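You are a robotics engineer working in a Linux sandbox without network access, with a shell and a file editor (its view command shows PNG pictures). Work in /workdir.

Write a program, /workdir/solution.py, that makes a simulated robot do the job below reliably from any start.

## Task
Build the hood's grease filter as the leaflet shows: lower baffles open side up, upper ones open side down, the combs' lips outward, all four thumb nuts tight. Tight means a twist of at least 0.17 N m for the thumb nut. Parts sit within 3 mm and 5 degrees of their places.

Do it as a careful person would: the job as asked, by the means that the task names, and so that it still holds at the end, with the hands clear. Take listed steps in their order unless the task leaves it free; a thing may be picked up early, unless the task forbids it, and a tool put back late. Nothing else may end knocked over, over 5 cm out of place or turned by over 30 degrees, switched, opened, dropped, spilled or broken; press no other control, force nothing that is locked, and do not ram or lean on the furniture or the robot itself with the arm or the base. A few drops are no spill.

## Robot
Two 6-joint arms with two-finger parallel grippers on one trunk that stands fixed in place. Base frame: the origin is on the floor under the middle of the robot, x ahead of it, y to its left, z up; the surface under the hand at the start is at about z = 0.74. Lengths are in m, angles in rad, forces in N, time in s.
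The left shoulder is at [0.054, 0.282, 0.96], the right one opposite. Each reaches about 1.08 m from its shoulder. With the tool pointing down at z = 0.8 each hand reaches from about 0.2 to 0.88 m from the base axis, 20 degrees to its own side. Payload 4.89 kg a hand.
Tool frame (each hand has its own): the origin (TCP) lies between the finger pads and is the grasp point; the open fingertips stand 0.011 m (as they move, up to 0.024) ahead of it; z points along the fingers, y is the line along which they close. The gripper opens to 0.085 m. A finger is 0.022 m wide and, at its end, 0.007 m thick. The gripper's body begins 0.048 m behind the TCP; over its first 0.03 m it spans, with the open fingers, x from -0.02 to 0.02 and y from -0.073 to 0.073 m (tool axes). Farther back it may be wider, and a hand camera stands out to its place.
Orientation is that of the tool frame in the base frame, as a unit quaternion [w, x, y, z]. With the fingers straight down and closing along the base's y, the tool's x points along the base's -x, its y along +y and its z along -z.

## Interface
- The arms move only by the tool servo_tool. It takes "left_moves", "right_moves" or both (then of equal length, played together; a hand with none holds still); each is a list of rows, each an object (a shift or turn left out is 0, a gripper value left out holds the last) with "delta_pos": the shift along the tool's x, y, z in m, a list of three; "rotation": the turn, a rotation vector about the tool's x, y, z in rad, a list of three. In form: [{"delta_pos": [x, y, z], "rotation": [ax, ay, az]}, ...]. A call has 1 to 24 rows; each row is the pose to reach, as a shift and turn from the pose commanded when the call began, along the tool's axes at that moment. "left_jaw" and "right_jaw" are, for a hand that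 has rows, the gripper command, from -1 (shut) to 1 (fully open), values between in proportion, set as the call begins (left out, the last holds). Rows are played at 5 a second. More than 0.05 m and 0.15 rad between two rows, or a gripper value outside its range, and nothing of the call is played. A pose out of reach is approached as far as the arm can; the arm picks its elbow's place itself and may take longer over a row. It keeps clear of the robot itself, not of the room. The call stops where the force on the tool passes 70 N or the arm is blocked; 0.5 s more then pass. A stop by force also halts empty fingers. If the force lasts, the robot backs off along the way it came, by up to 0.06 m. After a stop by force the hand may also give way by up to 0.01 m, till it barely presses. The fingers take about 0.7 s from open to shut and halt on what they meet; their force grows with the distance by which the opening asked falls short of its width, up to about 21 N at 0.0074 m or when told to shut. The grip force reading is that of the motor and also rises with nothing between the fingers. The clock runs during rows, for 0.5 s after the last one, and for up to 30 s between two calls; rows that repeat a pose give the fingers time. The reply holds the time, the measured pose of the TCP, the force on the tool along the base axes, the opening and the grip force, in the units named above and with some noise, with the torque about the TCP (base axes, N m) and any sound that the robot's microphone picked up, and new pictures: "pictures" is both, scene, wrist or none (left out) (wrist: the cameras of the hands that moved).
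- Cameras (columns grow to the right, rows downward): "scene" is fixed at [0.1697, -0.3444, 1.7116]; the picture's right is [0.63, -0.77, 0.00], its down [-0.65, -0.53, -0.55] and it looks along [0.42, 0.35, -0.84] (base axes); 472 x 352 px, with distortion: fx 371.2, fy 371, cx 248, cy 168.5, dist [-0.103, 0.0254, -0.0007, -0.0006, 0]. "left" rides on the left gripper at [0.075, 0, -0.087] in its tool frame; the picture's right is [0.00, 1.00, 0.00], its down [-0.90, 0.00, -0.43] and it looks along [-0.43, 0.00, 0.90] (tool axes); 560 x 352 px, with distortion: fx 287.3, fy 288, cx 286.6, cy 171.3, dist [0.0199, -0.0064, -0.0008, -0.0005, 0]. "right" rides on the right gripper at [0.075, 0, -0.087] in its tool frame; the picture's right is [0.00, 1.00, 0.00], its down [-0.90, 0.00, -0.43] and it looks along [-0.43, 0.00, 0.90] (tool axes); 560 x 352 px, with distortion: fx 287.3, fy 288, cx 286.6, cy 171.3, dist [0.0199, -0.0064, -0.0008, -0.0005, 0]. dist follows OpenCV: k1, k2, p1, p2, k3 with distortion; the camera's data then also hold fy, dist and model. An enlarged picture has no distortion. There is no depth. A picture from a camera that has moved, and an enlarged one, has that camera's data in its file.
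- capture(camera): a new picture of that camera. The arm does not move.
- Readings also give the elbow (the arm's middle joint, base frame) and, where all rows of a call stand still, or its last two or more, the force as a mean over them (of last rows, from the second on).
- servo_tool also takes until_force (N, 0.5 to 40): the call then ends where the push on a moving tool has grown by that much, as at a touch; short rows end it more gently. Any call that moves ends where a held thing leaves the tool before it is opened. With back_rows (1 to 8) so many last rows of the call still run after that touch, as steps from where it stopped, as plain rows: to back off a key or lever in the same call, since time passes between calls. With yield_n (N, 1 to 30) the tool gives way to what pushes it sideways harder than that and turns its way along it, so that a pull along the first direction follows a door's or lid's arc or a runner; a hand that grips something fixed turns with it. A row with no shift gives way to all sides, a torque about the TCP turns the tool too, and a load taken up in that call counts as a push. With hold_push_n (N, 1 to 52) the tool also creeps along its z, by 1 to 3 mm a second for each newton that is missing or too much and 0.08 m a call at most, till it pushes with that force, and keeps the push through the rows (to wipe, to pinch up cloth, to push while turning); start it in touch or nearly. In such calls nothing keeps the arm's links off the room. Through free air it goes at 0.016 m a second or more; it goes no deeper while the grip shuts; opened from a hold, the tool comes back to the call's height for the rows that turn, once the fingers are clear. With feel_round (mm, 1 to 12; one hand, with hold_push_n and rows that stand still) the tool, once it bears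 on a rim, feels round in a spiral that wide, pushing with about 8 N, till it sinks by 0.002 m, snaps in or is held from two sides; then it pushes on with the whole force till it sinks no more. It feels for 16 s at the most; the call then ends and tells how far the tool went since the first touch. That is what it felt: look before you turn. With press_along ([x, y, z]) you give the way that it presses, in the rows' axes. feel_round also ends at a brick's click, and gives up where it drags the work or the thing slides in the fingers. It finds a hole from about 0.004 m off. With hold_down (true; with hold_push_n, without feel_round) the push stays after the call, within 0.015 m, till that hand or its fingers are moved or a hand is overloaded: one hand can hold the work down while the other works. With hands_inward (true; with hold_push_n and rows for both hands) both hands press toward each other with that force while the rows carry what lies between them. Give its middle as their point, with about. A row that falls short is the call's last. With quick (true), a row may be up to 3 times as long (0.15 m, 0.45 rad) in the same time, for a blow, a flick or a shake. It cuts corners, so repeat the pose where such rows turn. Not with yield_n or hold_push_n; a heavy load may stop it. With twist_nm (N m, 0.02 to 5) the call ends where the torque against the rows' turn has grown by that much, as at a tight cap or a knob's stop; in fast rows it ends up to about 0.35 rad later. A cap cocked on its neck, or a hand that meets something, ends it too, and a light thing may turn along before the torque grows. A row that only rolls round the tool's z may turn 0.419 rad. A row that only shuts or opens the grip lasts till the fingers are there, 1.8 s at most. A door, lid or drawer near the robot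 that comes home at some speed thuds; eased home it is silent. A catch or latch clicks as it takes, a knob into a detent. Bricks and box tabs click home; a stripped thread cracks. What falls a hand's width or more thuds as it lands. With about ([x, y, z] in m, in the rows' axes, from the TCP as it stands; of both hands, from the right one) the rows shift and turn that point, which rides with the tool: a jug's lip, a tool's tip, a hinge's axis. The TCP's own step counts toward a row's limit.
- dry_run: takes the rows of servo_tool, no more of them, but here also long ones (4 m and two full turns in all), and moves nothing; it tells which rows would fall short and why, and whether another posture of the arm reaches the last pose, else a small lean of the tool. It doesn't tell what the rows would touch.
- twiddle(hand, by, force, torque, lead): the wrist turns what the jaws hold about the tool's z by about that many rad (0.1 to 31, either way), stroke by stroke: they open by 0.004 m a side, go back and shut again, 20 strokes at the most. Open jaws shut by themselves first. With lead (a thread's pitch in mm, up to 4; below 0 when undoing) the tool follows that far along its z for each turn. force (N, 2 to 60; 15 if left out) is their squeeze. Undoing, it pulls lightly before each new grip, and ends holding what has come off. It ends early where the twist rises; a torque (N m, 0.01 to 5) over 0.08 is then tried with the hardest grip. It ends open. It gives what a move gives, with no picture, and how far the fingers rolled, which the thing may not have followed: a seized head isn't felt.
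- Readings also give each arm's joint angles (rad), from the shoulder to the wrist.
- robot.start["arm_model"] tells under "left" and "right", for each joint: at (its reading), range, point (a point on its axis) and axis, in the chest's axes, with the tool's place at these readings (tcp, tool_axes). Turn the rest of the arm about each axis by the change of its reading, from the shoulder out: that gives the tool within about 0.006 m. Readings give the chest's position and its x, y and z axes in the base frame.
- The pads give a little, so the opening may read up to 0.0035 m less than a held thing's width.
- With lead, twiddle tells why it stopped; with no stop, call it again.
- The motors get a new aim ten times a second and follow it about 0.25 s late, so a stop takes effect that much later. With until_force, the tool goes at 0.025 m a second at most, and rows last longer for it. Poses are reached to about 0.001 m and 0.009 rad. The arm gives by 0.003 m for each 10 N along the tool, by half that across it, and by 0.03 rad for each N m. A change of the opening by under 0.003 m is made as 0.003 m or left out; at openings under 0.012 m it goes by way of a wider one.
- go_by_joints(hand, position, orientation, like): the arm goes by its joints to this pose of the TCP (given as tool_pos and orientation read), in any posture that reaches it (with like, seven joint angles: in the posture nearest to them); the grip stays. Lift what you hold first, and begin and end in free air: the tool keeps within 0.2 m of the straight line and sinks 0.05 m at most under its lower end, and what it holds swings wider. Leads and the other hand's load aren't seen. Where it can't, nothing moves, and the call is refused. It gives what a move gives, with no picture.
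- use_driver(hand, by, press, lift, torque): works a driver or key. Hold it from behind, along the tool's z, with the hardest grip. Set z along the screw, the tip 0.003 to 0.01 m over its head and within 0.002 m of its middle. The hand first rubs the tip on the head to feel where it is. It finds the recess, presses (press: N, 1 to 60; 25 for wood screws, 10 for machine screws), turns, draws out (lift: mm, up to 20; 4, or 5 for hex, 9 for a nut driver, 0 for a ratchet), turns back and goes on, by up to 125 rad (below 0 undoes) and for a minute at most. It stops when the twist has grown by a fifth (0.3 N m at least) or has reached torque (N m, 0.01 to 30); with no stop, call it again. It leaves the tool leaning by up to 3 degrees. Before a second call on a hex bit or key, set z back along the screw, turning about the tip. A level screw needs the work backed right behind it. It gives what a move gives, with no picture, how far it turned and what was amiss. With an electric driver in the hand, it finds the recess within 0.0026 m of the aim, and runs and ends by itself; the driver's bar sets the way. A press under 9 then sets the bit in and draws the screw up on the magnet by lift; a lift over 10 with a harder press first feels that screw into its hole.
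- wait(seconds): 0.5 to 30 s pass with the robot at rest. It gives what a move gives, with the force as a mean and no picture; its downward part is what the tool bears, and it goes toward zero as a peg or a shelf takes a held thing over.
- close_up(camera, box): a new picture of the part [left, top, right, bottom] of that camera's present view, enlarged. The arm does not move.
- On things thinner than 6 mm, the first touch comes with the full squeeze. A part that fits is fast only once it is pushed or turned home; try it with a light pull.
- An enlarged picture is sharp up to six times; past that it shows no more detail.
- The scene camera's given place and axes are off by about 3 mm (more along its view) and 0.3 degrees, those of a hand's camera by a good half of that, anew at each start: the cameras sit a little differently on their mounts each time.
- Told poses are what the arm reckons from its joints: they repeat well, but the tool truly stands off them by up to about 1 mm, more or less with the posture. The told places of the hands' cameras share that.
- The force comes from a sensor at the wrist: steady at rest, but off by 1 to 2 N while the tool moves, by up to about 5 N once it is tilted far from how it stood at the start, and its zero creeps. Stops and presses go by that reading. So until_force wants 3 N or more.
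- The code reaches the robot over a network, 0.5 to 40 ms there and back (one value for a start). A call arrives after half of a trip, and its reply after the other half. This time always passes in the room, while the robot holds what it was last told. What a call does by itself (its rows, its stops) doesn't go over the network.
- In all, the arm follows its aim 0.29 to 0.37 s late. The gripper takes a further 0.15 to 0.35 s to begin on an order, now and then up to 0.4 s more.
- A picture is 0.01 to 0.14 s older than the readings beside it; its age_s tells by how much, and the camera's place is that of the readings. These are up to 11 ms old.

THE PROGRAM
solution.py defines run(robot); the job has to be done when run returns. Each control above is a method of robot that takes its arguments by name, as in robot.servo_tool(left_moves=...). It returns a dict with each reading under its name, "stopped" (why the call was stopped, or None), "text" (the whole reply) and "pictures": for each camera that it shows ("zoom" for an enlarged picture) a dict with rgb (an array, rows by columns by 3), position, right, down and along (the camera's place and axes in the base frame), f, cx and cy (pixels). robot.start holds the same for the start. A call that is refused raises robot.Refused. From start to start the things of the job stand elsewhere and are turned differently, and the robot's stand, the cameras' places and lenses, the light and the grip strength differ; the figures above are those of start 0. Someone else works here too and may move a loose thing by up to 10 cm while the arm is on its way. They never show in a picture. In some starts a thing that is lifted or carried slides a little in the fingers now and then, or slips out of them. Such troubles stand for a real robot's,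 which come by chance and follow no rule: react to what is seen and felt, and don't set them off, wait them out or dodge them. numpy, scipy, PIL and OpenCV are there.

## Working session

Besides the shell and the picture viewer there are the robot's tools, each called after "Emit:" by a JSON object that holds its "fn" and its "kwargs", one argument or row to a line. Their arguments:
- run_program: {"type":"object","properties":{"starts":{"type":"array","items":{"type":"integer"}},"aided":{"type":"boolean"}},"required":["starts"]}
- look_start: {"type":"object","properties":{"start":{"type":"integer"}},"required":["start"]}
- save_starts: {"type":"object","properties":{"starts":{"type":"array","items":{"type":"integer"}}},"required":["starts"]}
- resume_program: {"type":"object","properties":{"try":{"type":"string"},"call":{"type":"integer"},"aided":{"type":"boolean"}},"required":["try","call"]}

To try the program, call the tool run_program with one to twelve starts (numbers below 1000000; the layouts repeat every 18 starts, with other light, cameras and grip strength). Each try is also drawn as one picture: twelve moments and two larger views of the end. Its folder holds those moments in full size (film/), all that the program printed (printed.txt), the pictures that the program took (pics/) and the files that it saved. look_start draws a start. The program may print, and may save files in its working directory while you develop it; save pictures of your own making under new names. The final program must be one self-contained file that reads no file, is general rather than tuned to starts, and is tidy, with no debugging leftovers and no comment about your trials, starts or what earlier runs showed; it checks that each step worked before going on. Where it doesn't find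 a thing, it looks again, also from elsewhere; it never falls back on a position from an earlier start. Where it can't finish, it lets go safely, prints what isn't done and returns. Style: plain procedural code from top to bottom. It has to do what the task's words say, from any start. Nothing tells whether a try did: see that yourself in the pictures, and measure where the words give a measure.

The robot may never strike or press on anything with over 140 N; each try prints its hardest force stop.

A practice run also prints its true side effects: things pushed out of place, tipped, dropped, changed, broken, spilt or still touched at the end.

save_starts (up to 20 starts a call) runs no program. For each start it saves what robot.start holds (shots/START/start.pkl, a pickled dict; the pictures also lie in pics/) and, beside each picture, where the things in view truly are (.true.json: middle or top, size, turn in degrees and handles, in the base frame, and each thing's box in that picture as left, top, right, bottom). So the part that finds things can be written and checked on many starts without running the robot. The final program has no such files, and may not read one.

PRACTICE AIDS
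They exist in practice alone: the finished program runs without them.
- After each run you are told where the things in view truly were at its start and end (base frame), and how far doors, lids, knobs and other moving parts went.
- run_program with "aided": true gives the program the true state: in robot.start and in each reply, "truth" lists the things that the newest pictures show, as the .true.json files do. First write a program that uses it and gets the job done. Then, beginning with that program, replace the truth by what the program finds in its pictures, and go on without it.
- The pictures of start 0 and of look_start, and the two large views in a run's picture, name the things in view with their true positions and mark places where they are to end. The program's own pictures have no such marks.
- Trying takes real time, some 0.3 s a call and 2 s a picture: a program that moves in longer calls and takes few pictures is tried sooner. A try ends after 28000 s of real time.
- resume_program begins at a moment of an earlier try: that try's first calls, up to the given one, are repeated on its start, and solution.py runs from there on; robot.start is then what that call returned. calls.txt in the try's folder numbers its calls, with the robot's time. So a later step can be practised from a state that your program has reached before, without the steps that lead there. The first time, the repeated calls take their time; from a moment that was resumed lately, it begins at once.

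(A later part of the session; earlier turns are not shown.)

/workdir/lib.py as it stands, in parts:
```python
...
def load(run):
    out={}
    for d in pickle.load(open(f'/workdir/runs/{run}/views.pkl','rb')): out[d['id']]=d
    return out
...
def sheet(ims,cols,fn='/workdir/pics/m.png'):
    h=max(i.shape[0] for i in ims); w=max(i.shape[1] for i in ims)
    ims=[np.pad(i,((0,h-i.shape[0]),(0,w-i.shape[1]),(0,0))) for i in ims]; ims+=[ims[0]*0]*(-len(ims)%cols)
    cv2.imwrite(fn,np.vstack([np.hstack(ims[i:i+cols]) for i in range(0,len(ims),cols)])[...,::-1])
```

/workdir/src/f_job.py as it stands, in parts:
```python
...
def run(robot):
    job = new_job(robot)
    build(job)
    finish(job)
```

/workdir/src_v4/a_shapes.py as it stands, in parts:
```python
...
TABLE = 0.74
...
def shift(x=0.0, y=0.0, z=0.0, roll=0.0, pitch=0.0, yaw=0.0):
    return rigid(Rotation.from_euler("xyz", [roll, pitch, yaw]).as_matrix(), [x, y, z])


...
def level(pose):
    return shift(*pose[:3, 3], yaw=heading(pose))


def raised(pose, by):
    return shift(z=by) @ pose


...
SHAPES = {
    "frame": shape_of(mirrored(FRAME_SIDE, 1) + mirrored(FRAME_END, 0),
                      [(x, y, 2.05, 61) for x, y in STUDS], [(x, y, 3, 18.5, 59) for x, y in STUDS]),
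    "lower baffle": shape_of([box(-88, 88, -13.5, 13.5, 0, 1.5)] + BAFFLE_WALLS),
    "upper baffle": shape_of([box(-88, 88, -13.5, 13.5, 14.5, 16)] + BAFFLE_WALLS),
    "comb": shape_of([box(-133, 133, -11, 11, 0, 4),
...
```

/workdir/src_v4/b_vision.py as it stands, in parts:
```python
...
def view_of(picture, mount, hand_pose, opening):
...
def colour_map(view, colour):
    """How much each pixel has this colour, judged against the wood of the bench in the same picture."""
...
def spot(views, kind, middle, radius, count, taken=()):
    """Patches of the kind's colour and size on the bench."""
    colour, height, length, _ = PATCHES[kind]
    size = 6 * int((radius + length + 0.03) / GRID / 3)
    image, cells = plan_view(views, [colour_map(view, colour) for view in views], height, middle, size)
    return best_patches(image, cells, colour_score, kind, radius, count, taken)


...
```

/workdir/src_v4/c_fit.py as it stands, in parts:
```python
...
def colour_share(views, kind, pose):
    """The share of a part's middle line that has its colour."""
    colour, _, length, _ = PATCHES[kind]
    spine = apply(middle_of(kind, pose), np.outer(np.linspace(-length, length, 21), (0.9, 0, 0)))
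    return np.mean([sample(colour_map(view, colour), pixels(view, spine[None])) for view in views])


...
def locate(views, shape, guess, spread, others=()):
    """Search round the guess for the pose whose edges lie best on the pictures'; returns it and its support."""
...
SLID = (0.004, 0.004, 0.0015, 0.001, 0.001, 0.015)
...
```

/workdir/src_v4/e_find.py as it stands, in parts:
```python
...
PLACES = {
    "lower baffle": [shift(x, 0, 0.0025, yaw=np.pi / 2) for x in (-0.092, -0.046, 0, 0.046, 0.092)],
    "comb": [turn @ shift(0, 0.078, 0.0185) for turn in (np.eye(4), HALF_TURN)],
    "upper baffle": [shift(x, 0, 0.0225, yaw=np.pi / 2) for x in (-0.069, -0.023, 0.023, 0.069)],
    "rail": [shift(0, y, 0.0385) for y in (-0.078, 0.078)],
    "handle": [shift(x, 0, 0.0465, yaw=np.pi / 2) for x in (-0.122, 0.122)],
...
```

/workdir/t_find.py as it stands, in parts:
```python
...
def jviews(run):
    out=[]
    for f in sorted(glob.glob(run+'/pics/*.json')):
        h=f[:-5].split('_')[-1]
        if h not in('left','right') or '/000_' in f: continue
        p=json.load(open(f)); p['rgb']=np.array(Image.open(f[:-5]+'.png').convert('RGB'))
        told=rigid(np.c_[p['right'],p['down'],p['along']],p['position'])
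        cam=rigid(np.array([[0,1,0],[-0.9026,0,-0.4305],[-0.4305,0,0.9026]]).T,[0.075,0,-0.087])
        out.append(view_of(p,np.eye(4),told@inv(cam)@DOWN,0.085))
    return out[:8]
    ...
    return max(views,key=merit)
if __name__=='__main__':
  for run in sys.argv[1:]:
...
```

Emit:
{"fn": "run_program", "kwargs": {
  "starts": [102,103,104,105,106,107,108,109,110,111,112,113]
}}

```text
start 102: the program ran to its end; ended at 1791 s after 636 calls; force stops 0; side effects: none; picture: runs/032_start102/film.png
truly, at the start (base frame, m): grease filter frame middle [0.607, 0.132, 0.771], turned -90.0 degrees; baffle middle [0.51, 0.644, 0.748], turned 115.0 degrees; baffle middle [0.615, 0.506, 0.756], turned -90.0 degrees; baffle middle [0.615, 0.446, 0.756], turned -90.0 degrees; baffle middle [0.615, 0.386, 0.756], turned -90.0 degrees; baffle middle [0.631, 0.321, 0.756], turned 75.0 degrees; baffle middle [0.614, -0.122, 0.756], turned 91.0 degrees; baffle middle [0.615, -0.184, 0.756], turned 91.0 degrees; baffle middle [0.617, -0.246, 0.756], turned 91.0 degrees; baffle middle [0.618, -0.308, 0.756], turned 91.0 degrees; spacer comb middle [0.748, 0.446, 0.766], turned 90.0 degrees; clamp rail middle [0.757, 0.131, 0.76], turned -90.0 degrees; filter handle middle [0.619, -0.367, 0.767], turned 1.0 degrees; spacer comb middle [0.81, 0.446, 0.766], turned -90.0 degrees; clamp rail middle [0.813, 0.131, 0.76], turned -90.0 degrees; filter handle middle [0.62, -0.421, 0.767], turned 1.0 degrees
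truly, at the end (base frame, m): grease filter frame middle [0.607, 0.129, 0.771], turned -91.0 degrees; baffle middle [0.609, 0.176, 0.751], turned 89.0 degrees; baffle middle [0.607, 0.129, 0.751], turned -91.0 degrees; baffle middle [0.606, 0.083, 0.751], turned -91.0 degrees; baffle middle [0.606, 0.037, 0.751], turned -91.0 degrees; baffle middle [0.609, 0.222, 0.751], turned 89.0 degrees; baffle middle [0.608, 0.2, 0.771], turned 89.0 degrees; baffle middle [0.607, 0.154, 0.771], turned 89.0 degrees; baffle middle [0.608, 0.108, 0.771], turned 89.0 degrees; baffle middle [0.606, 0.061, 0.771], turned 89.0 degrees; spacer comb middle [0.528, 0.132, 0.769], turned 89.0 degrees; clamp rail middle [0.529, 0.132, 0.784], turned 89.0 degrees; filter handle middle [0.61, 0.252, 0.806], turned -2.0 degrees; spacer comb middle [0.687, 0.128, 0.769], turned -92.0 degrees; clamp rail middle [0.685, 0.128, 0.783], turned 89.0 degrees; filter handle middle [0.605, 0.008, 0.806], turned -1.0 degrees
Trouble: the lower baffle slipped out of the left hand
Trouble: the lower baffle slipped out of the left hand
Trouble: the fingers shut to 0.0000 m, which is no lower baffle
Trouble: the lower baffle slipped out of the left hand
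The filter is built and its four nuts are tight.

start 103: the program ran to its end; ended at 1587 s after 544 calls; force stops 0; side effects: none; picture: runs/032_start103/film.png
truly, at the start (base frame, m): grease filter frame middle [0.63, 0.135, 0.771], turned -87.0 degrees; baffle middle [0.67, 0.66, 0.748], turned -61.0 degrees; baffle middle [0.56, 0.501, 0.756], turned -84.0 degrees; baffle middle [0.665, 0.446, 0.756], turned -90.0 degrees; baffle middle [0.665, 0.386, 0.756], turned -90.0 degrees; baffle middle [0.665, 0.326, 0.756], turned -90.0 degrees; baffle middle [0.659, -0.115, 0.756], turned 91.0 degrees; baffle middle [0.66, -0.177, 0.756], turned 91.0 degrees; baffle middle [0.661, -0.239, 0.756], turned 91.0 degrees; baffle middle [0.662, -0.301, 0.756], turned 91.0 degrees; spacer comb middle [0.807, 0.435, 0.766], turned 93.0 degrees; clamp rail middle [0.807, 0.131, 0.76], turned -90.0 degrees; filter handle middle [0.663, -0.36, 0.767], turned 1.0 degrees; spacer comb middle [0.86, 0.446, 0.766], turned -90.0 degrees; clamp rail middle [0.863, 0.131, 0.76], turned -90.0 degrees; filter handle middle [0.627, -0.411, 0.767], turned 173.0 degrees
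truly, at the end (base frame, m): grease filter frame middle [0.629, 0.134, 0.771], turned -87.0 degrees; baffle middle [0.623, 0.226, 0.751], turned -87.0 degrees; baffle middle [0.626, 0.179, 0.751], turned -87.0 degrees; baffle middle [0.629, 0.133, 0.751], turned -87.0 degrees; baffle middle [0.632, 0.087, 0.751], turned -87.0 degrees; baffle middle [0.634, 0.042, 0.751], turned -87.0 degrees; baffle middle [0.625, 0.203, 0.771], turned 93.0 degrees; baffle middle [0.628, 0.157, 0.771], turned 93.0 degrees; baffle middle [0.63, 0.111, 0.771], turned 93.0 degrees; baffle middle [0.633, 0.065, 0.771], turned 93.0 degrees; spacer comb middle [0.55, 0.129, 0.769], turned 93.0 degrees; clamp rail middle [0.552, 0.13, 0.784], turned 94.0 degrees; filter handle middle [0.622, 0.256, 0.807], turned 3.0 degrees; spacer comb middle [0.708, 0.138, 0.769], turned -87.0 degrees; clamp rail middle [0.708, 0.138, 0.784], turned 94.0 degrees; filter handle middle [0.637, 0.013, 0.807], turned -176.0 degrees
The filter is built and its four nuts are tight.

start 104: the program ran to its end; ended at 1662 s after 588 calls; force stops 0; side effects: none; picture: runs/032_start104/film.png
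truly, at the start (base frame, m): grease filter frame middle [0.71, 0.18, 0.771], turned -90.0 degrees; baffle middle [0.715, 0.701, 0.752], turned -130.0 degrees; baffle middle [0.715, 0.556, 0.756], turned -90.0 degrees; baffle middle [0.715, 0.496, 0.756], turned -90.0 degrees; baffle middle [0.715, 0.436, 0.756], turned -90.0 degrees; baffle middle [0.715, 0.376, 0.756], turned -90.0 degrees; baffle middle [0.715, -0.067, 0.756], turned 90.0 degrees; baffle middle [0.715, -0.129, 0.756], turned 90.0 degrees; baffle middle [0.715, -0.191, 0.756], turned 90.0 degrees; baffle middle [0.715, -0.253, 0.756], turned 90.0 degrees; spacer comb middle [0.848, 0.496, 0.766], turned 90.0 degrees; clamp rail middle [0.857, 0.181, 0.76], turned -90.0 degrees; filter handle middle [0.715, -0.312, 0.767], turned 0.0 degrees; spacer comb middle [0.91, 0.496, 0.766], turned -90.0 degrees; clamp rail middle [0.913, 0.181, 0.76], turned -90.0 degrees; filter handle middle [0.725, -0.409, 0.759], turned -180.0 degrees
truly, at the end (base frame, m): grease filter frame middle [0.71, 0.179, 0.771], turned -90.0 degrees; baffle middle [0.709, 0.271, 0.751], turned -90.0 degrees; baffle middle [0.709, 0.225, 0.751], turned -90.0 degrees; baffle middle [0.709, 0.179, 0.751], turned -90.0 degrees; baffle middle [0.71, 0.133, 0.751], turned -90.0 degrees; baffle middle [0.709, 0.087, 0.751], turned -90.0 degrees; baffle middle [0.71, 0.202, 0.771], turned 90.0 degrees; baffle middle [0.71, 0.157, 0.771], turned 90.0 degrees; baffle middle [0.709, 0.11, 0.771], turned 90.0 degrees; baffle middle [0.711, 0.248, 0.771], turned -90.0 degrees; spacer comb middle [0.63, 0.179, 0.769], turned 90.0 degrees; clamp rail middle [0.632, 0.178, 0.784], turned 90.0 degrees; filter handle middle [0.71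, 0.058, 0.806], turned 0.0 degrees; spacer comb middle [0.79, 0.18, 0.769], turned -90.0 degrees; clamp rail middle [0.788, 0.18, 0.783], turned -90.0 degrees; filter handle middle [0.709, 0.302, 0.806], turned 1.0 degrees
Trouble: the fingers shut to 0.0021 m, which is no lower baffle
The filter is built and its four nuts are tight.

start 105: the program ran to its end; ended at 1792 s after 636 calls; force stops 0; side effects: none; picture: runs/032_start105/film.png
truly, at the start (base frame, m): grease filter frame middle [0.557, 0.142, 0.771], turned 164.0 degrees; baffle middle [0.572, 0.636, 0.753], turned 28.0 degrees; baffle middle [0.546, 0.521, 0.756], turned -89.0 degrees; baffle middle [0.615, 0.446, 0.756], turned -90.0 degrees; baffle middle [0.615, 0.386, 0.756], turned -90.0 degrees; baffle middle [0.615, 0.326, 0.756], turned -90.0 degrees; baffle middle [0.614, -0.122, 0.756], turned 87.0 degrees; baffle middle [0.611, -0.184, 0.756], turned 87.0 degrees; baffle middle [0.608, -0.245, 0.756], turned 87.0 degrees; baffle middle [0.605, -0.307, 0.756], turned 87.0 degrees; spacer comb middle [0.748, 0.446, 0.766], turned 90.0 degrees; clamp rail middle [0.757, 0.131, 0.76], turned -90.0 degrees; filter handle middle [0.603, -0.366, 0.767], turned -3.0 degrees; spacer comb middle [0.81, 0.446, 0.766], turned -90.0 degrees; clamp rail middle [0.813, 0.131, 0.76], turned -90.0 degrees; filter handle middle [0.6, -0.42, 0.767], turned -3.0 degrees
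truly, at the end (base frame, m): grease filter frame middle [0.557, 0.142, 0.771], turned 164.0 degrees; baffle middle [0.513, 0.154, 0.751], turned 164.0 degrees; baffle middle [0.558, 0.141, 0.751], turned -16.0 degrees; baffle middle [0.602, 0.129, 0.751], turned -16.0 degrees; baffle middle [0.646, 0.116, 0.751], turned -16.0 degrees; baffle middle [0.468, 0.167, 0.751], turned -16.0 degrees; baffle middle [0.49, 0.161, 0.771], turned 164.0 degrees; baffle middle [0.534, 0.149, 0.771], turned 164.0 degrees; baffle middle [0.578, 0.137, 0.771], turned 164.0 degrees; baffle middle [0.623, 0.123, 0.771], turned 164.0 degrees; spacer comb middle [0.535, 0.065, 0.769], turned 164.0 degrees; clamp rail middle [0.537, 0.067, 0.784], turned -16.0 degrees; filter handle middle [0.44, 0.176, 0.806], turned 74.0 degrees; spacer comb middle [0.578, 0.219, 0.769], turned -16.0 degrees; clamp rail middle [0.579, 0.217, 0.783], turned -16.0 degrees; filter handle middle [0.674, 0.11, 0.806], turned 74.0 degrees
Trouble: the lower baffle slipped out of the left hand
Trouble: the lower baffle slipped out of the left hand
The filter is built and its four nuts are tight.

start 106: the program ran to its end; ended at 1598 s after 557 calls; force stops 0; side effects: none; picture: runs/032_start106/film.png
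truly, at the start (base frame, m): grease filter frame middle [0.601, 0.135, 0.771], turned -86.0 degrees; baffle middle [0.515, 0.599, 0.753], turned 106.0 degrees; baffle middle [0.615, 0.506, 0.756], turned -90.0 degrees; baffle middle [0.615, 0.446, 0.756], turned -90.0 degrees; baffle middle [0.615, 0.386, 0.756], turned -90.0 degrees; baffle middle [0.615, 0.326, 0.756], turned -90.0 degrees; baffle middle [0.606, -0.117, 0.756], turned 92.0 degrees; baffle middle [0.607, -0.178, 0.756], turned 92.0 degrees; baffle middle [0.609, -0.24, 0.756], turned 92.0 degrees; baffle middle [0.611, -0.302, 0.756], turned 92.0 degrees; spacer comb middle [0.744, 0.508, 0.766], turned -87.0 degrees; clamp rail middle [0.757, 0.131, 0.76], turned -90.0 degrees; filter handle middle [0.612, -0.361, 0.767], turned 2.0 degrees; spacer comb middle [0.81, 0.446, 0.766], turned -90.0 degrees; clamp rail middle [0.813, 0.131, 0.76], turned -90.0 degrees; filter handle middle [0.631, -0.456, 0.759], turned -177.0 degrees
truly, at the end (base frame, m): grease filter frame middle [0.6, 0.135, 0.771], turned -86.0 degrees; baffle middle [0.593, 0.226, 0.751], turned 94.0 degrees; baffle middle [0.597, 0.18, 0.751], turned -86.0 degrees; baffle middle [0.6, 0.134, 0.751], turned -86.0 degrees; baffle middle [0.603, 0.088, 0.751], turned -86.0 degrees; baffle middle [0.606, 0.042, 0.751], turned -86.0 degrees; baffle middle [0.596, 0.204, 0.771], turned 94.0 degrees; baffle middle [0.599, 0.158, 0.771], turned 94.0 degrees; baffle middle [0.601, 0.111, 0.771], turned 94.0 degrees; baffle middle [0.605, 0.066, 0.771], turned 94.0 degrees; spacer comb middle [0.68, 0.14, 0.769], turned -86.0 degrees; clamp rail middle [0.522, 0.13, 0.784], turned -86.0 degrees; filter handle middle [0.591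, 0.256, 0.807], turned 4.0 degrees; spacer comb middle [0.52, 0.129, 0.769], turned 94.0 degrees; clamp rail middle [0.678, 0.139, 0.784], turned -86.0 degrees; filter handle middle [0.608, 0.013, 0.807], turned -176.0 degrees
The filter is built and its four nuts are tight.

start 107: the program ran to its end; ended at 1575 s after 542 calls; force stops 0; side effects: none; picture: runs/032_start107/film.png
truly, at the start (base frame, m): grease filter frame middle [0.548, 0.262, 0.771], turned 5.0 degrees; baffle middle [0.615, 0.735, 0.752], turned -117.0 degrees; baffle middle [0.515, 0.614, 0.756], turned -96.0 degrees; baffle middle [0.615, 0.546, 0.756], turned -90.0 degrees; baffle middle [0.614, 0.475, 0.756], turned 92.0 degrees; baffle middle [0.615, 0.426, 0.756], turned -90.0 degrees; baffle middle [0.594, -0.02, 0.756], turned 94.0 degrees; baffle middle [0.598, -0.082, 0.756], turned 94.0 degrees; baffle middle [0.603, -0.143, 0.756], turned 94.0 degrees; baffle middle [0.607, -0.205, 0.756], turned 94.0 degrees; spacer comb middle [0.748, 0.546, 0.766], turned 90.0 degrees; clamp rail middle [0.757, 0.231, 0.76], turned -90.0 degrees; filter handle middle [0.611, -0.264, 0.767], turned 4.0 degrees; spacer comb middle [0.81, 0.546, 0.766], turned -90.0 degrees; clamp rail middle [0.813, 0.231, 0.76], turned -90.0 degrees; filter handle middle [0.615, -0.318, 0.767], turned 4.0 degrees
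truly, at the end (base frame, m): grease filter frame middle [0.545, 0.264, 0.771], turned 4.0 degrees; baffle middle [0.591, 0.267, 0.751], turned -176.0 degrees; baffle middle [0.638, 0.27, 0.751], turned -176.0 degrees; baffle middle [0.545, 0.264, 0.751], turned -176.0 degrees; baffle middle [0.499, 0.261, 0.751], turned 4.0 degrees; baffle middle [0.453, 0.257, 0.751], turned -176.0 degrees; baffle middle [0.475, 0.26, 0.771], turned 4.0 degrees; baffle middle [0.521, 0.262, 0.771], turned 4.0 degrees; baffle middle [0.566, 0.266, 0.771], turned 4.0 degrees; baffle middle [0.612, 0.268, 0.771], turned 4.0 degrees; spacer comb middle [0.539, 0.343, 0.769], turned 3.0 degrees; clamp rail middle [0.541, 0.341, 0.784], turned -176.0 degrees; filter handle middle [0.423, 0.256, 0.806], turned -86.0 degrees; spacer comb middle [0.549, 0.184, 0.769], turned -176.0 degrees; clamp rail middle [0.549, 0.186, 0.783], turned -176.0 degrees; filter handle middle [0.667, 0.271, 0.806], turned -86.0 degrees
The filter is built and its four nuts are tight.

start 108: the program ran to its end; ended at 1827 s after 633 calls; force stops 0; side effects: none; picture: runs/032_start108/film.png
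truly, at the start (base frame, m): grease filter frame middle [0.66, 0.13, 0.771], turned -90.0 degrees; baffle middle [0.616, 0.637, 0.753], turned -131.0 degrees; baffle middle [0.654, 0.517, 0.756], turned -87.0 degrees; baffle middle [0.657, 0.457, 0.756], turned -87.0 degrees; baffle middle [0.66, 0.397, 0.756], turned -87.0 degrees; baffle middle [0.663, 0.338, 0.756], turned -87.0 degrees; baffle middle [0.665, -0.117, 0.756], turned 90.0 degrees; baffle middle [0.665, -0.179, 0.756], turned 90.0 degrees; baffle middle [0.665, -0.241, 0.756], turned 90.0 degrees; baffle middle [0.665, -0.303, 0.756], turned 90.0 degrees; spacer comb middle [0.79, 0.464, 0.766], turned 93.0 degrees; clamp rail middle [0.807, 0.131, 0.76], turned -90.0 degrees; filter handle middle [0.665, -0.362, 0.767], turned 0.0 degrees; spacer comb middle [0.851, 0.467, 0.766], turned -87.0 degrees; clamp rail middle [0.863, 0.131, 0.76], turned -90.0 degrees; filter handle middle [0.665, -0.416, 0.767], turned 0.0 degrees
truly, at the end (base frame, m): grease filter frame middle [0.66, 0.129, 0.771], turned -90.0 degrees; baffle middle [0.659, 0.221, 0.751], turned -90.0 degrees; baffle middle [0.659, 0.174, 0.751], turned -90.0 degrees; baffle middle [0.659, 0.128, 0.751], turned -90.0 degrees; baffle middle [0.659, 0.082, 0.751], turned -90.0 degrees; baffle middle [0.658, 0.036, 0.751], turned -90.0 degrees; baffle middle [0.66, 0.199, 0.771], turned 90.0 degrees; baffle middle [0.66, 0.153, 0.771], turned 90.0 degrees; baffle middle [0.659, 0.107, 0.771], turned 90.0 degrees; baffle middle [0.659, 0.06, 0.771], turned 90.0 degrees; spacer comb middle [0.58, 0.13, 0.769], turned 90.0 degrees; clamp rail middle [0.582, 0.13, 0.784], turned -90.0 degrees; filter handle middle [0.659, 0.007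, 0.807], turned 0.0 degrees; spacer comb middle [0.739, 0.129, 0.769], turned -90.0 degrees; clamp rail middle [0.738, 0.127, 0.784], turned 90.0 degrees; filter handle middle [0.66, 0.25, 0.807], turned 180.0 degrees
Trouble: the handle slipped out of the right hand
Trouble: the nut is not where it was
The filter is built and its four nuts are tight.

start 109: the program ran to its end; ended at 2132 s after 726 calls; force stops 0; side effects: none; picture: runs/032_start109/film.png
truly, at the start (base frame, m): grease filter frame middle [0.604, 0.033, 0.771], turned -92.0 degrees; baffle middle [0.505, 0.548, 0.748], turned 103.0 degrees; baffle middle [0.615, 0.406, 0.756], turned -90.0 degrees; baffle middle [0.541, 0.342, 0.756], turned 95.0 degrees; baffle middle [0.601, 0.281, 0.756], turned 83.0 degrees; baffle middle [0.615, 0.226, 0.756], turned -90.0 degrees; baffle middle [0.615, -0.217, 0.756], turned 90.0 degrees; baffle middle [0.615, -0.279, 0.756], turned 90.0 degrees; baffle middle [0.615, -0.341, 0.756], turned 90.0 degrees; baffle middle [0.615, -0.403, 0.756], turned 90.0 degrees; spacer comb middle [0.748, 0.346, 0.766], turned 90.0 degrees; clamp rail middle [0.757, 0.031, 0.76], turned -90.0 degrees; filter handle middle [0.615, -0.462, 0.767], turned 0.0 degrees; spacer comb middle [0.81, 0.346, 0.766], turned -90.0 degrees; clamp rail middle [0.813, 0.031, 0.76], turned -90.0 degrees; filter handle middle [0.615, -0.516, 0.767], turned 0.0 degrees
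truly, at the end (base frame, m): grease filter frame middle [0.603, 0.035, 0.771], turned -91.0 degrees; baffle middle [0.604, 0.08, 0.751], turned -91.0 degrees; baffle middle [0.603, 0.034, 0.751], turned 89.0 degrees; baffle middle [0.602, -0.012, 0.751], turned 89.0 degrees; baffle middle [0.601, -0.058, 0.751], turned -91.0 degrees; baffle middle [0.605, 0.105, 0.771], turned 89.0 degrees; baffle middle [0.604, 0.059, 0.771], turned 89.0 degrees; baffle middle [0.602, 0.013, 0.771], turned 89.0 degrees; baffle middle [0.601, -0.034, 0.771], turned 88.0 degrees; spacer comb middle [0.523, 0.038, 0.769], turned 89.0 degrees; clamp rail middle [0.525, 0.036, 0.784], turned 89.0 degrees; filter handle middle [0.606, 0.157, 0.806], turned -2.0 degrees; spacer comb middle [0.683, 0.034, 0.769], turned -91.0 degrees; clamp rail middle [0.68, 0.033, 0.783], turned 89.0 degrees; filter handle middle [0.601, -0.086, 0.806], turned -1.0 degrees; thumb nut middle [0.678, -0.089, 0.799], turned -104.0 degrees
Trouble: the lower baffle slipped out of the left hand
Trouble: the comb slipped out of the left hand
Trouble: the comb slipped out of the left hand
Trouble: the upper baffle slipped out of the right hand
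Trouble: the handle slipped out of the right hand
The filter is built and its four nuts are tight.

start 110: the program ran to its end; ended at 1577 s after 557 calls; force stops 0; side effects: none; picture: runs/032_start110/film.png
truly, at the start (base frame, m): grease filter frame middle [0.662, 0.117, 0.771], turned -170.0 degrees; baffle middle [0.703, 0.496, 0.756], turned -90.0 degrees; baffle middle [0.703, 0.436, 0.756], turned -90.0 degrees; baffle middle [0.703, 0.376, 0.756], turned -90.0 degrees; baffle middle [0.654, 0.307, 0.756], turned -116.0 degrees; baffle middle [0.695, -0.12, 0.756], turned 85.0 degrees; baffle middle [0.69, -0.182, 0.756], turned 85.0 degrees; baffle middle [0.684, -0.244, 0.756], turned 85.0 degrees; baffle middle [0.679, -0.306, 0.756], turned 85.0 degrees; spacer comb middle [0.831, 0.466, 0.766], turned 84.0 degrees; clamp rail middle [0.857, 0.131, 0.76], turned -90.0 degrees; filter handle middle [0.626, -0.372, 0.767], turned 179.0 degrees; spacer comb middle [0.898, 0.437, 0.766], turned -90.0 degrees; clamp rail middle [0.913, 0.131, 0.76], turned -90.0 degrees; filter handle middle [0.67, -0.418, 0.767], turned -5.0 degrees; thumb nut middle [0.621, -0.052, 0.756], turned 175.0 degrees
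truly, at the end (base frame, m): grease filter frame middle [0.66, 0.118, 0.771], turned -169.0 degrees; baffle middle [0.75, 0.135, 0.751], turned -169.0 degrees; baffle middle [0.704, 0.126, 0.751], turned -169.0 degrees; baffle middle [0.659, 0.118, 0.751], turned -169.0 degrees; baffle middle [0.614, 0.109, 0.751], turned -169.0 degrees; baffle middle [0.569, 0.101, 0.751], turned -169.0 degrees; baffle middle [0.728, 0.131, 0.771], turned 10.0 degrees; baffle middle [0.683, 0.122, 0.771], turned 10.0 degrees; baffle middle [0.591, 0.106, 0.771], turned 10.0 degrees; baffle middle [0.637, 0.114, 0.771], turned 10.0 degrees; spacer comb middle [0.646, 0.197, 0.769], turned 10.0 degrees; clamp rail middle [0.645, 0.195, 0.784], turned 11.0 degrees; filter handle middle [0.54, 0.095, 0.807], turned 100.0 degrees; spacer comb middle [0.674, 0.04, 0.769], turned -169.0 degrees; clamp rail middle [0.674, 0.042, 0.784], turned 11.0 degrees; filter handle middle [0.779, 0.14, 0.807], turned -79.0 degrees
The filter is built and its four nuts are tight.

start 111: the program ran to its end; ended at 1630 s after 543 calls; force stops 0; side effects: none; picture: runs/032_start111/film.png
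truly, at the start (base frame, m): grease filter frame middle [0.58, 0.084, 0.771], turned -8.0 degrees; baffle middle [0.577, 0.599, 0.748], turned 130.0 degrees; baffle middle [0.665, 0.456, 0.756], turned -90.0 degrees; baffle middle [0.648, 0.393, 0.756], turned 84.0 degrees; baffle middle [0.665, 0.336, 0.756], turned -90.0 degrees; baffle middle [0.639, 0.268, 0.756], turned 85.0 degrees; baffle middle [0.665, -0.167, 0.756], turned 90.0 degrees; baffle middle [0.665, -0.229, 0.756], turned 90.0 degrees; baffle middle [0.665, -0.291, 0.756], turned 90.0 degrees; baffle middle [0.665, -0.353, 0.756], turned 90.0 degrees; spacer comb middle [0.798, 0.396, 0.766], turned 90.0 degrees; clamp rail middle [0.807, 0.081, 0.76], turned -90.0 degrees; filter handle middle [0.665, -0.412, 0.767], turned 0.0 degrees; spacer comb middle [0.86, 0.396, 0.766], turned -90.0 degrees; clamp rail middle [0.863, 0.081, 0.76], turned -90.0 degrees; filter handle middle [0.557, -0.469, 0.766], turned -175.0 degrees
truly, at the end (base frame, m): grease filter frame middle [0.578, 0.086, 0.771], turned -8.0 degrees; baffle middle [0.624, 0.079, 0.751], turned 172.0 degrees; baffle middle [0.578, 0.085, 0.751], turned -8.0 degrees; baffle middle [0.67, 0.072, 0.751], turned 172.0 degrees; baffle middle [0.532, 0.092, 0.751], turned -8.0 degrees; baffle middle [0.486, 0.098, 0.751], turned 172.0 degrees; baffle middle [0.509, 0.095, 0.771], turned 172.0 degrees; baffle middle [0.554, 0.089, 0.771], turned 172.0 degrees; baffle middle [0.599, 0.082, 0.771], turned 172.0 degrees; baffle middle [0.646, 0.077, 0.771], turned 172.0 degrees; spacer comb middle [0.567, 0.006, 0.769], turned 172.0 degrees; clamp rail middle [0.567, 0.009, 0.784], turned -8.0 degrees; filter handle middle [0.457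, 0.104, 0.807], turned 82.0 degrees; spacer comb middle [0.588, 0.164, 0.769], turned -8.0 degrees; clamp rail middle [0.589, 0.163, 0.784], turned -8.0 degrees; filter handle middle [0.699, 0.07, 0.807], turned -98.0 degrees
The filter is built and its four nuts are tight.

start 112: the program ran to its end; ended at 1655 s after 578 calls; force stops 0; side effects: none; picture: runs/032_start112/film.png
truly, at the start (base frame, m): grease filter frame middle [0.66, 0.08, 0.771], turned -90.0 degrees; baffle middle [0.662, 0.603, 0.748], turned -106.0 degrees; baffle middle [0.649, 0.491, 0.756], turned -65.0 degrees; baffle middle [0.629, 0.391, 0.756], turned 89.0 degrees; baffle middle [0.665, 0.336, 0.756], turned -90.0 degrees; baffle middle [0.665, 0.276, 0.756], turned -90.0 degrees; baffle middle [0.649, -0.167, 0.756], turned 93.0 degrees; baffle middle [0.652, -0.229, 0.756], turned 93.0 degrees; baffle middle [0.655, -0.291, 0.756], turned 93.0 degrees; baffle middle [0.658, -0.353, 0.756], turned 93.0 degrees; spacer comb middle [0.798, 0.396, 0.766], turned 90.0 degrees; clamp rail middle [0.807, 0.081, 0.76], turned -90.0 degrees; filter handle middle [0.661, -0.412, 0.767], turned 3.0 degrees; spacer comb middle [0.86, 0.396, 0.766], turned -90.0 degrees; clamp rail middle [0.863, 0.081, 0.76], turned -90.0 degrees; filter handle middle [0.663, -0.465, 0.767], turned 3.0 degrees
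truly, at the end (base frame, m): grease filter frame middle [0.66, 0.079, 0.771], turned -90.0 degrees; baffle middle [0.659, 0.171, 0.751], turned -90.0 degrees; baffle middle [0.659, 0.124, 0.751], turned -90.0 degrees; baffle middle [0.659, 0.078, 0.751], turned 90.0 degrees; baffle middle [0.659, 0.032, 0.751], turned -90.0 degrees; baffle middle [0.659, -0.014, 0.751], turned -90.0 degrees; baffle middle [0.659, 0.149, 0.771], turned 90.0 degrees; baffle middle [0.66, 0.103, 0.771], turned 90.0 degrees; baffle middle [0.659, 0.057, 0.771], turned 90.0 degrees; baffle middle [0.661, 0.01, 0.771], turned 90.0 degrees; spacer comb middle [0.58, 0.08, 0.769], turned 90.0 degrees; clamp rail middle [0.582, 0.078, 0.784], turned 90.0 degrees; filter handle middle [0.661, 0.202, 0.806], turned 0.0 degrees; spacer comb middle [0.74, 0.08, 0.769], turned -90.0 degrees; clamp rail middle [0.737, 0.079, 0.783], turned -90.0 degrees; filter handle middle [0.66, -0.043, 0.806], turned 0.0 degrees
Trouble: the lower baffle slipped out of the left hand
Trouble: the lower baffle slipped out of the left hand
The filter is built and its four nuts are tight.

start 113: the program ran to its end; ended at 1700 s after 572 calls; force stops 0; side effects: none; picture: runs/032_start113/film.png
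truly, at the start (base frame, m): grease filter frame middle [0.545, 0.174, 0.771], turned 8.0 degrees; baffle middle [0.496, 0.653, 0.748], turned 102.0 degrees; baffle middle [0.615, 0.506, 0.756], turned -90.0 degrees; baffle middle [0.615, 0.446, 0.756], turned -90.0 degrees; baffle middle [0.615, 0.386, 0.756], turned -90.0 degrees; baffle middle [0.615, 0.326, 0.756], turned -90.0 degrees; baffle middle [0.596, -0.12, 0.756], turned 92.0 degrees; baffle middle [0.599, -0.182, 0.756], turned 92.0 degrees; baffle middle [0.601, -0.244, 0.756], turned 92.0 degrees; baffle middle [0.604, -0.306, 0.756], turned 92.0 degrees; spacer comb middle [0.748, 0.446, 0.766], turned 90.0 degrees; clamp rail middle [0.757, 0.131, 0.76], turned -90.0 degrees; filter handle middle [0.606, -0.365, 0.767], turned 2.0 degrees; spacer comb middle [0.794, 0.452, 0.766], turned 93.0 degrees; clamp rail middle [0.813, 0.131, 0.76], turned -90.0 degrees; filter handle middle [0.526, -0.437, 0.767], turned 20.0 degrees
truly, at the end (base frame, m): grease filter frame middle [0.544, 0.175, 0.771], turned 8.0 degrees; baffle middle [0.636, 0.188, 0.751], turned 8.0 degrees; baffle middle [0.589, 0.181, 0.751], turned -172.0 degrees; baffle middle [0.544, 0.175, 0.751], turned -172.0 degrees; baffle middle [0.498, 0.169, 0.751], turned -172.0 degrees; baffle middle [0.453, 0.163, 0.751], turned -172.0 degrees; baffle middle [0.476, 0.165, 0.771], turned 8.0 degrees; baffle middle [0.614, 0.185, 0.771], turned 8.0 degrees; baffle middle [0.569, 0.179, 0.771], turned 8.0 degrees; baffle middle [0.522, 0.172, 0.771], turned 8.0 degrees; spacer comb middle [0.556, 0.095, 0.769], turned -172.0 degrees; clamp rail middle [0.534, 0.252, 0.784], turned -172.0 degrees; filter handle middle [0.666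, 0.191, 0.806], turned -82.0 degrees; spacer comb middle [0.534, 0.254, 0.769], turned 7.0 degrees; clamp rail middle [0.555, 0.098, 0.783], turned -173.0 degrees; filter handle middle [0.424, 0.158, 0.806], turned -83.0 degrees
Trouble: the fingers shut to 0.0000 m, which is no upper baffle
The filter is built and its four nuts are tight.
```

```bash
cd /workdir; ls runs/032_start102/pics | tail -4; cat runs/032_start102/pics/$(ls runs/032_start102/pics | grep json | tail -1) | head -c 700; echo; cat runs/032_start102/printed.txt; ls runs/032_start102 runs/032_start102/film
```

```text
678_left.json
678_left.png
690_left.json
690_left.png
{"position": [0.5197, 0.1331, 1.0408], "right": [0.021, 0.9997, -0.0013], "down": [0.9011, -0.0184, 0.4332], "along": [0.4331, -0.0103, -0.9013], "f": 287.3, "cx": 286.6, "cy": 171.3, "fy": 288.0, "dist": [0.0199, -0.0064, -0.0008, -0.0005, 0], "model": "radial", "age_s": 0.081}
Trouble: the lower baffle slipped out of the left hand
Trouble: the lower baffle slipped out of the left hand
Trouble: the fingers shut to 0.0000 m, which is no lower baffle
Trouble: the lower baffle slipped out of the left hand
The filter is built and its four nuts are tight.
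runs/032_start102:
calls.txt
film
film.png
pics
printed.txt
solution.py

runs/032_start102/film:
00_0s.png
01_44s.png
02_116s.png
03_171s.png
04_260s.png
05_367s.png
06_577s.png
07_789s.png
08_1080s.png
09_1296s.png
10_1561s.png
11_1791s.png
```

View /workdir/runs/032_start109/film.png

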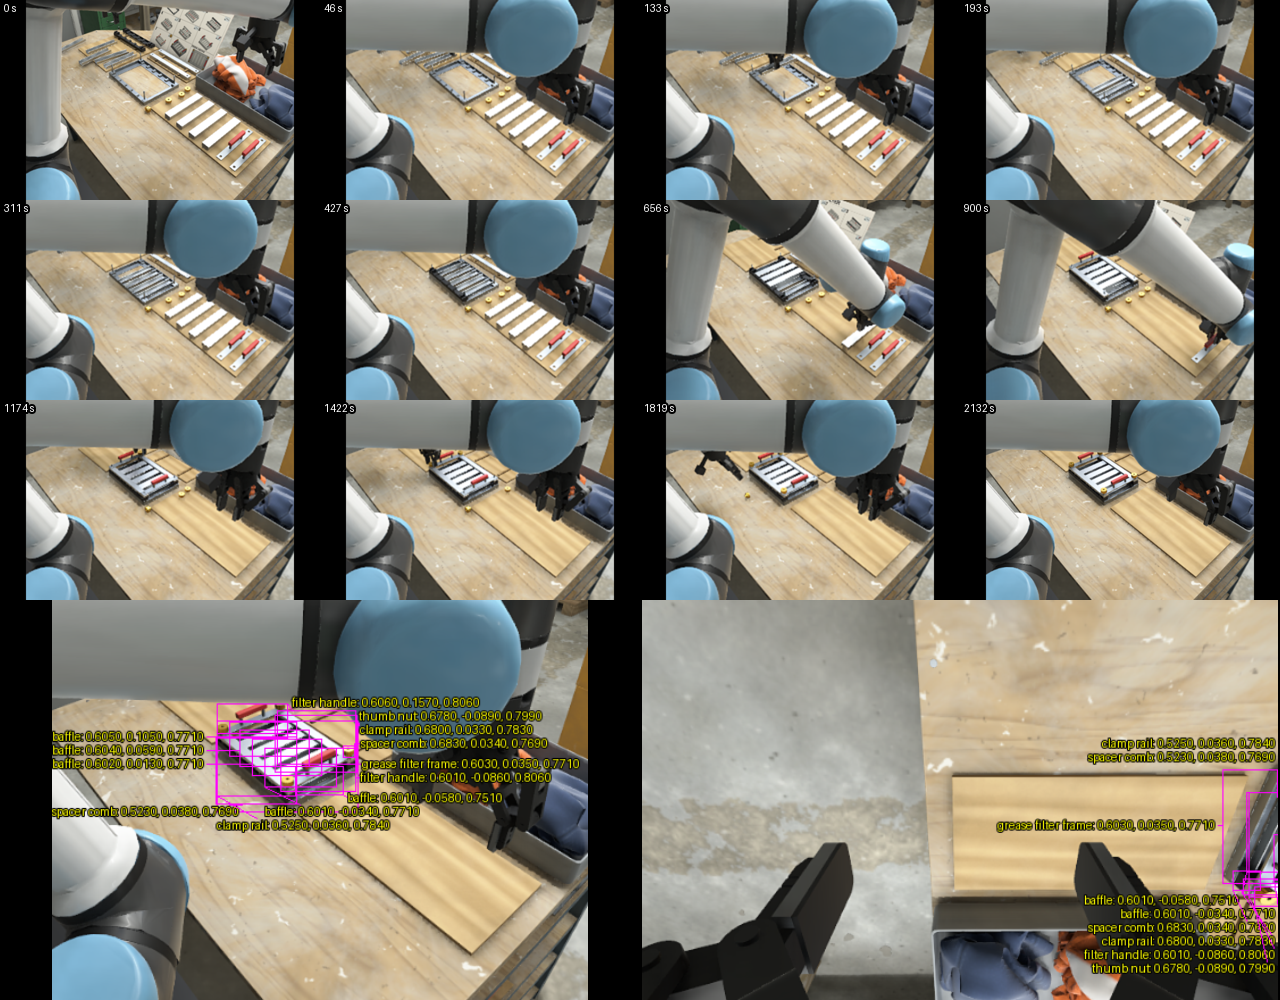

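```bash
cd /workdir; cat > ver.py <<'E'
# ver.py RUNPREFIX : overviews with lower layer complete, combs in, and finished; nut heights from the last views
from lib import *
from multiprocessing import Pool
def view(fn):
    d=json.load(open(fn)); d['rgb']=cv2.imread(fn[:-5]+'.png')[...,::-1].copy()
    axes=Rotation.from_matrix(np.c_[d['right'],d['down'],d['along']]).as_matrix()
    v=view_of(d,np.eye(4),shift(0,0,5),0.085); return v
def one(run):
    fs=sorted(glob.glob(run+'/pics/*.json'),key=lambda f:int(os.path.basename(f).split('_')[0]))
    ov=[f for f in fs if 'scene' not in f and abs(json.load(open(f))['position'][2]-1.04)<0.0045 and abs(json.load(open(f))['along'][2]+0.9)<0.01]
    low=comb=None
    for f in ov[4:12]:
        v=view(f); c=colour_map(v,'metal'); k=colour_map(v,'black')
        g=spot([v],'frame',v['camera'][:2,3]+0.3*np.tan(0.24)*v['camera'][:2,2]/norm(v['camera'][:2,2]),0.05,1)
        if not g: continue
        F=level(raised(g[0][1],TABLE-g[0][1][2,3])); F=locate([v],SHAPES['frame'],F,SLID)[0]
        if low is None and min(colour_share([v],'lower baffle',F@p) for p in PLACES['lower baffle'])>0.7: low=f
    i=ov.index(low) if low else 4
    ims=[]
    for f in (ov[i],ov[i+2],ov[-1]):
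        im=cv2.imread(f[:-5]+'.png')[...,::-1][:235,110:460].copy(); im=cv2.resize(im,None,fx=0.8,fy=0.8,interpolation=cv2.INTER_AREA) if 0 else im
        cv2.putText(im,run.split('start')[1]+'/'+os.path.basename(f).split('_')[0],(3,14),0,0.5,(255,0,0),2); ims.append(im)
    return ims
if __name__=='__main__':
    runs=sorted(glob.glob('/workdir/runs/'+sys.argv[1]+'_*'))
    R=Pool(4).map(one,runs)
    for k,n in enumerate('abc'): sheet([r[k] for r in R],4,f'/workdir/pics/ver_{n}.png')
E
python3 ver.py 032
```

```text
(no output)
```

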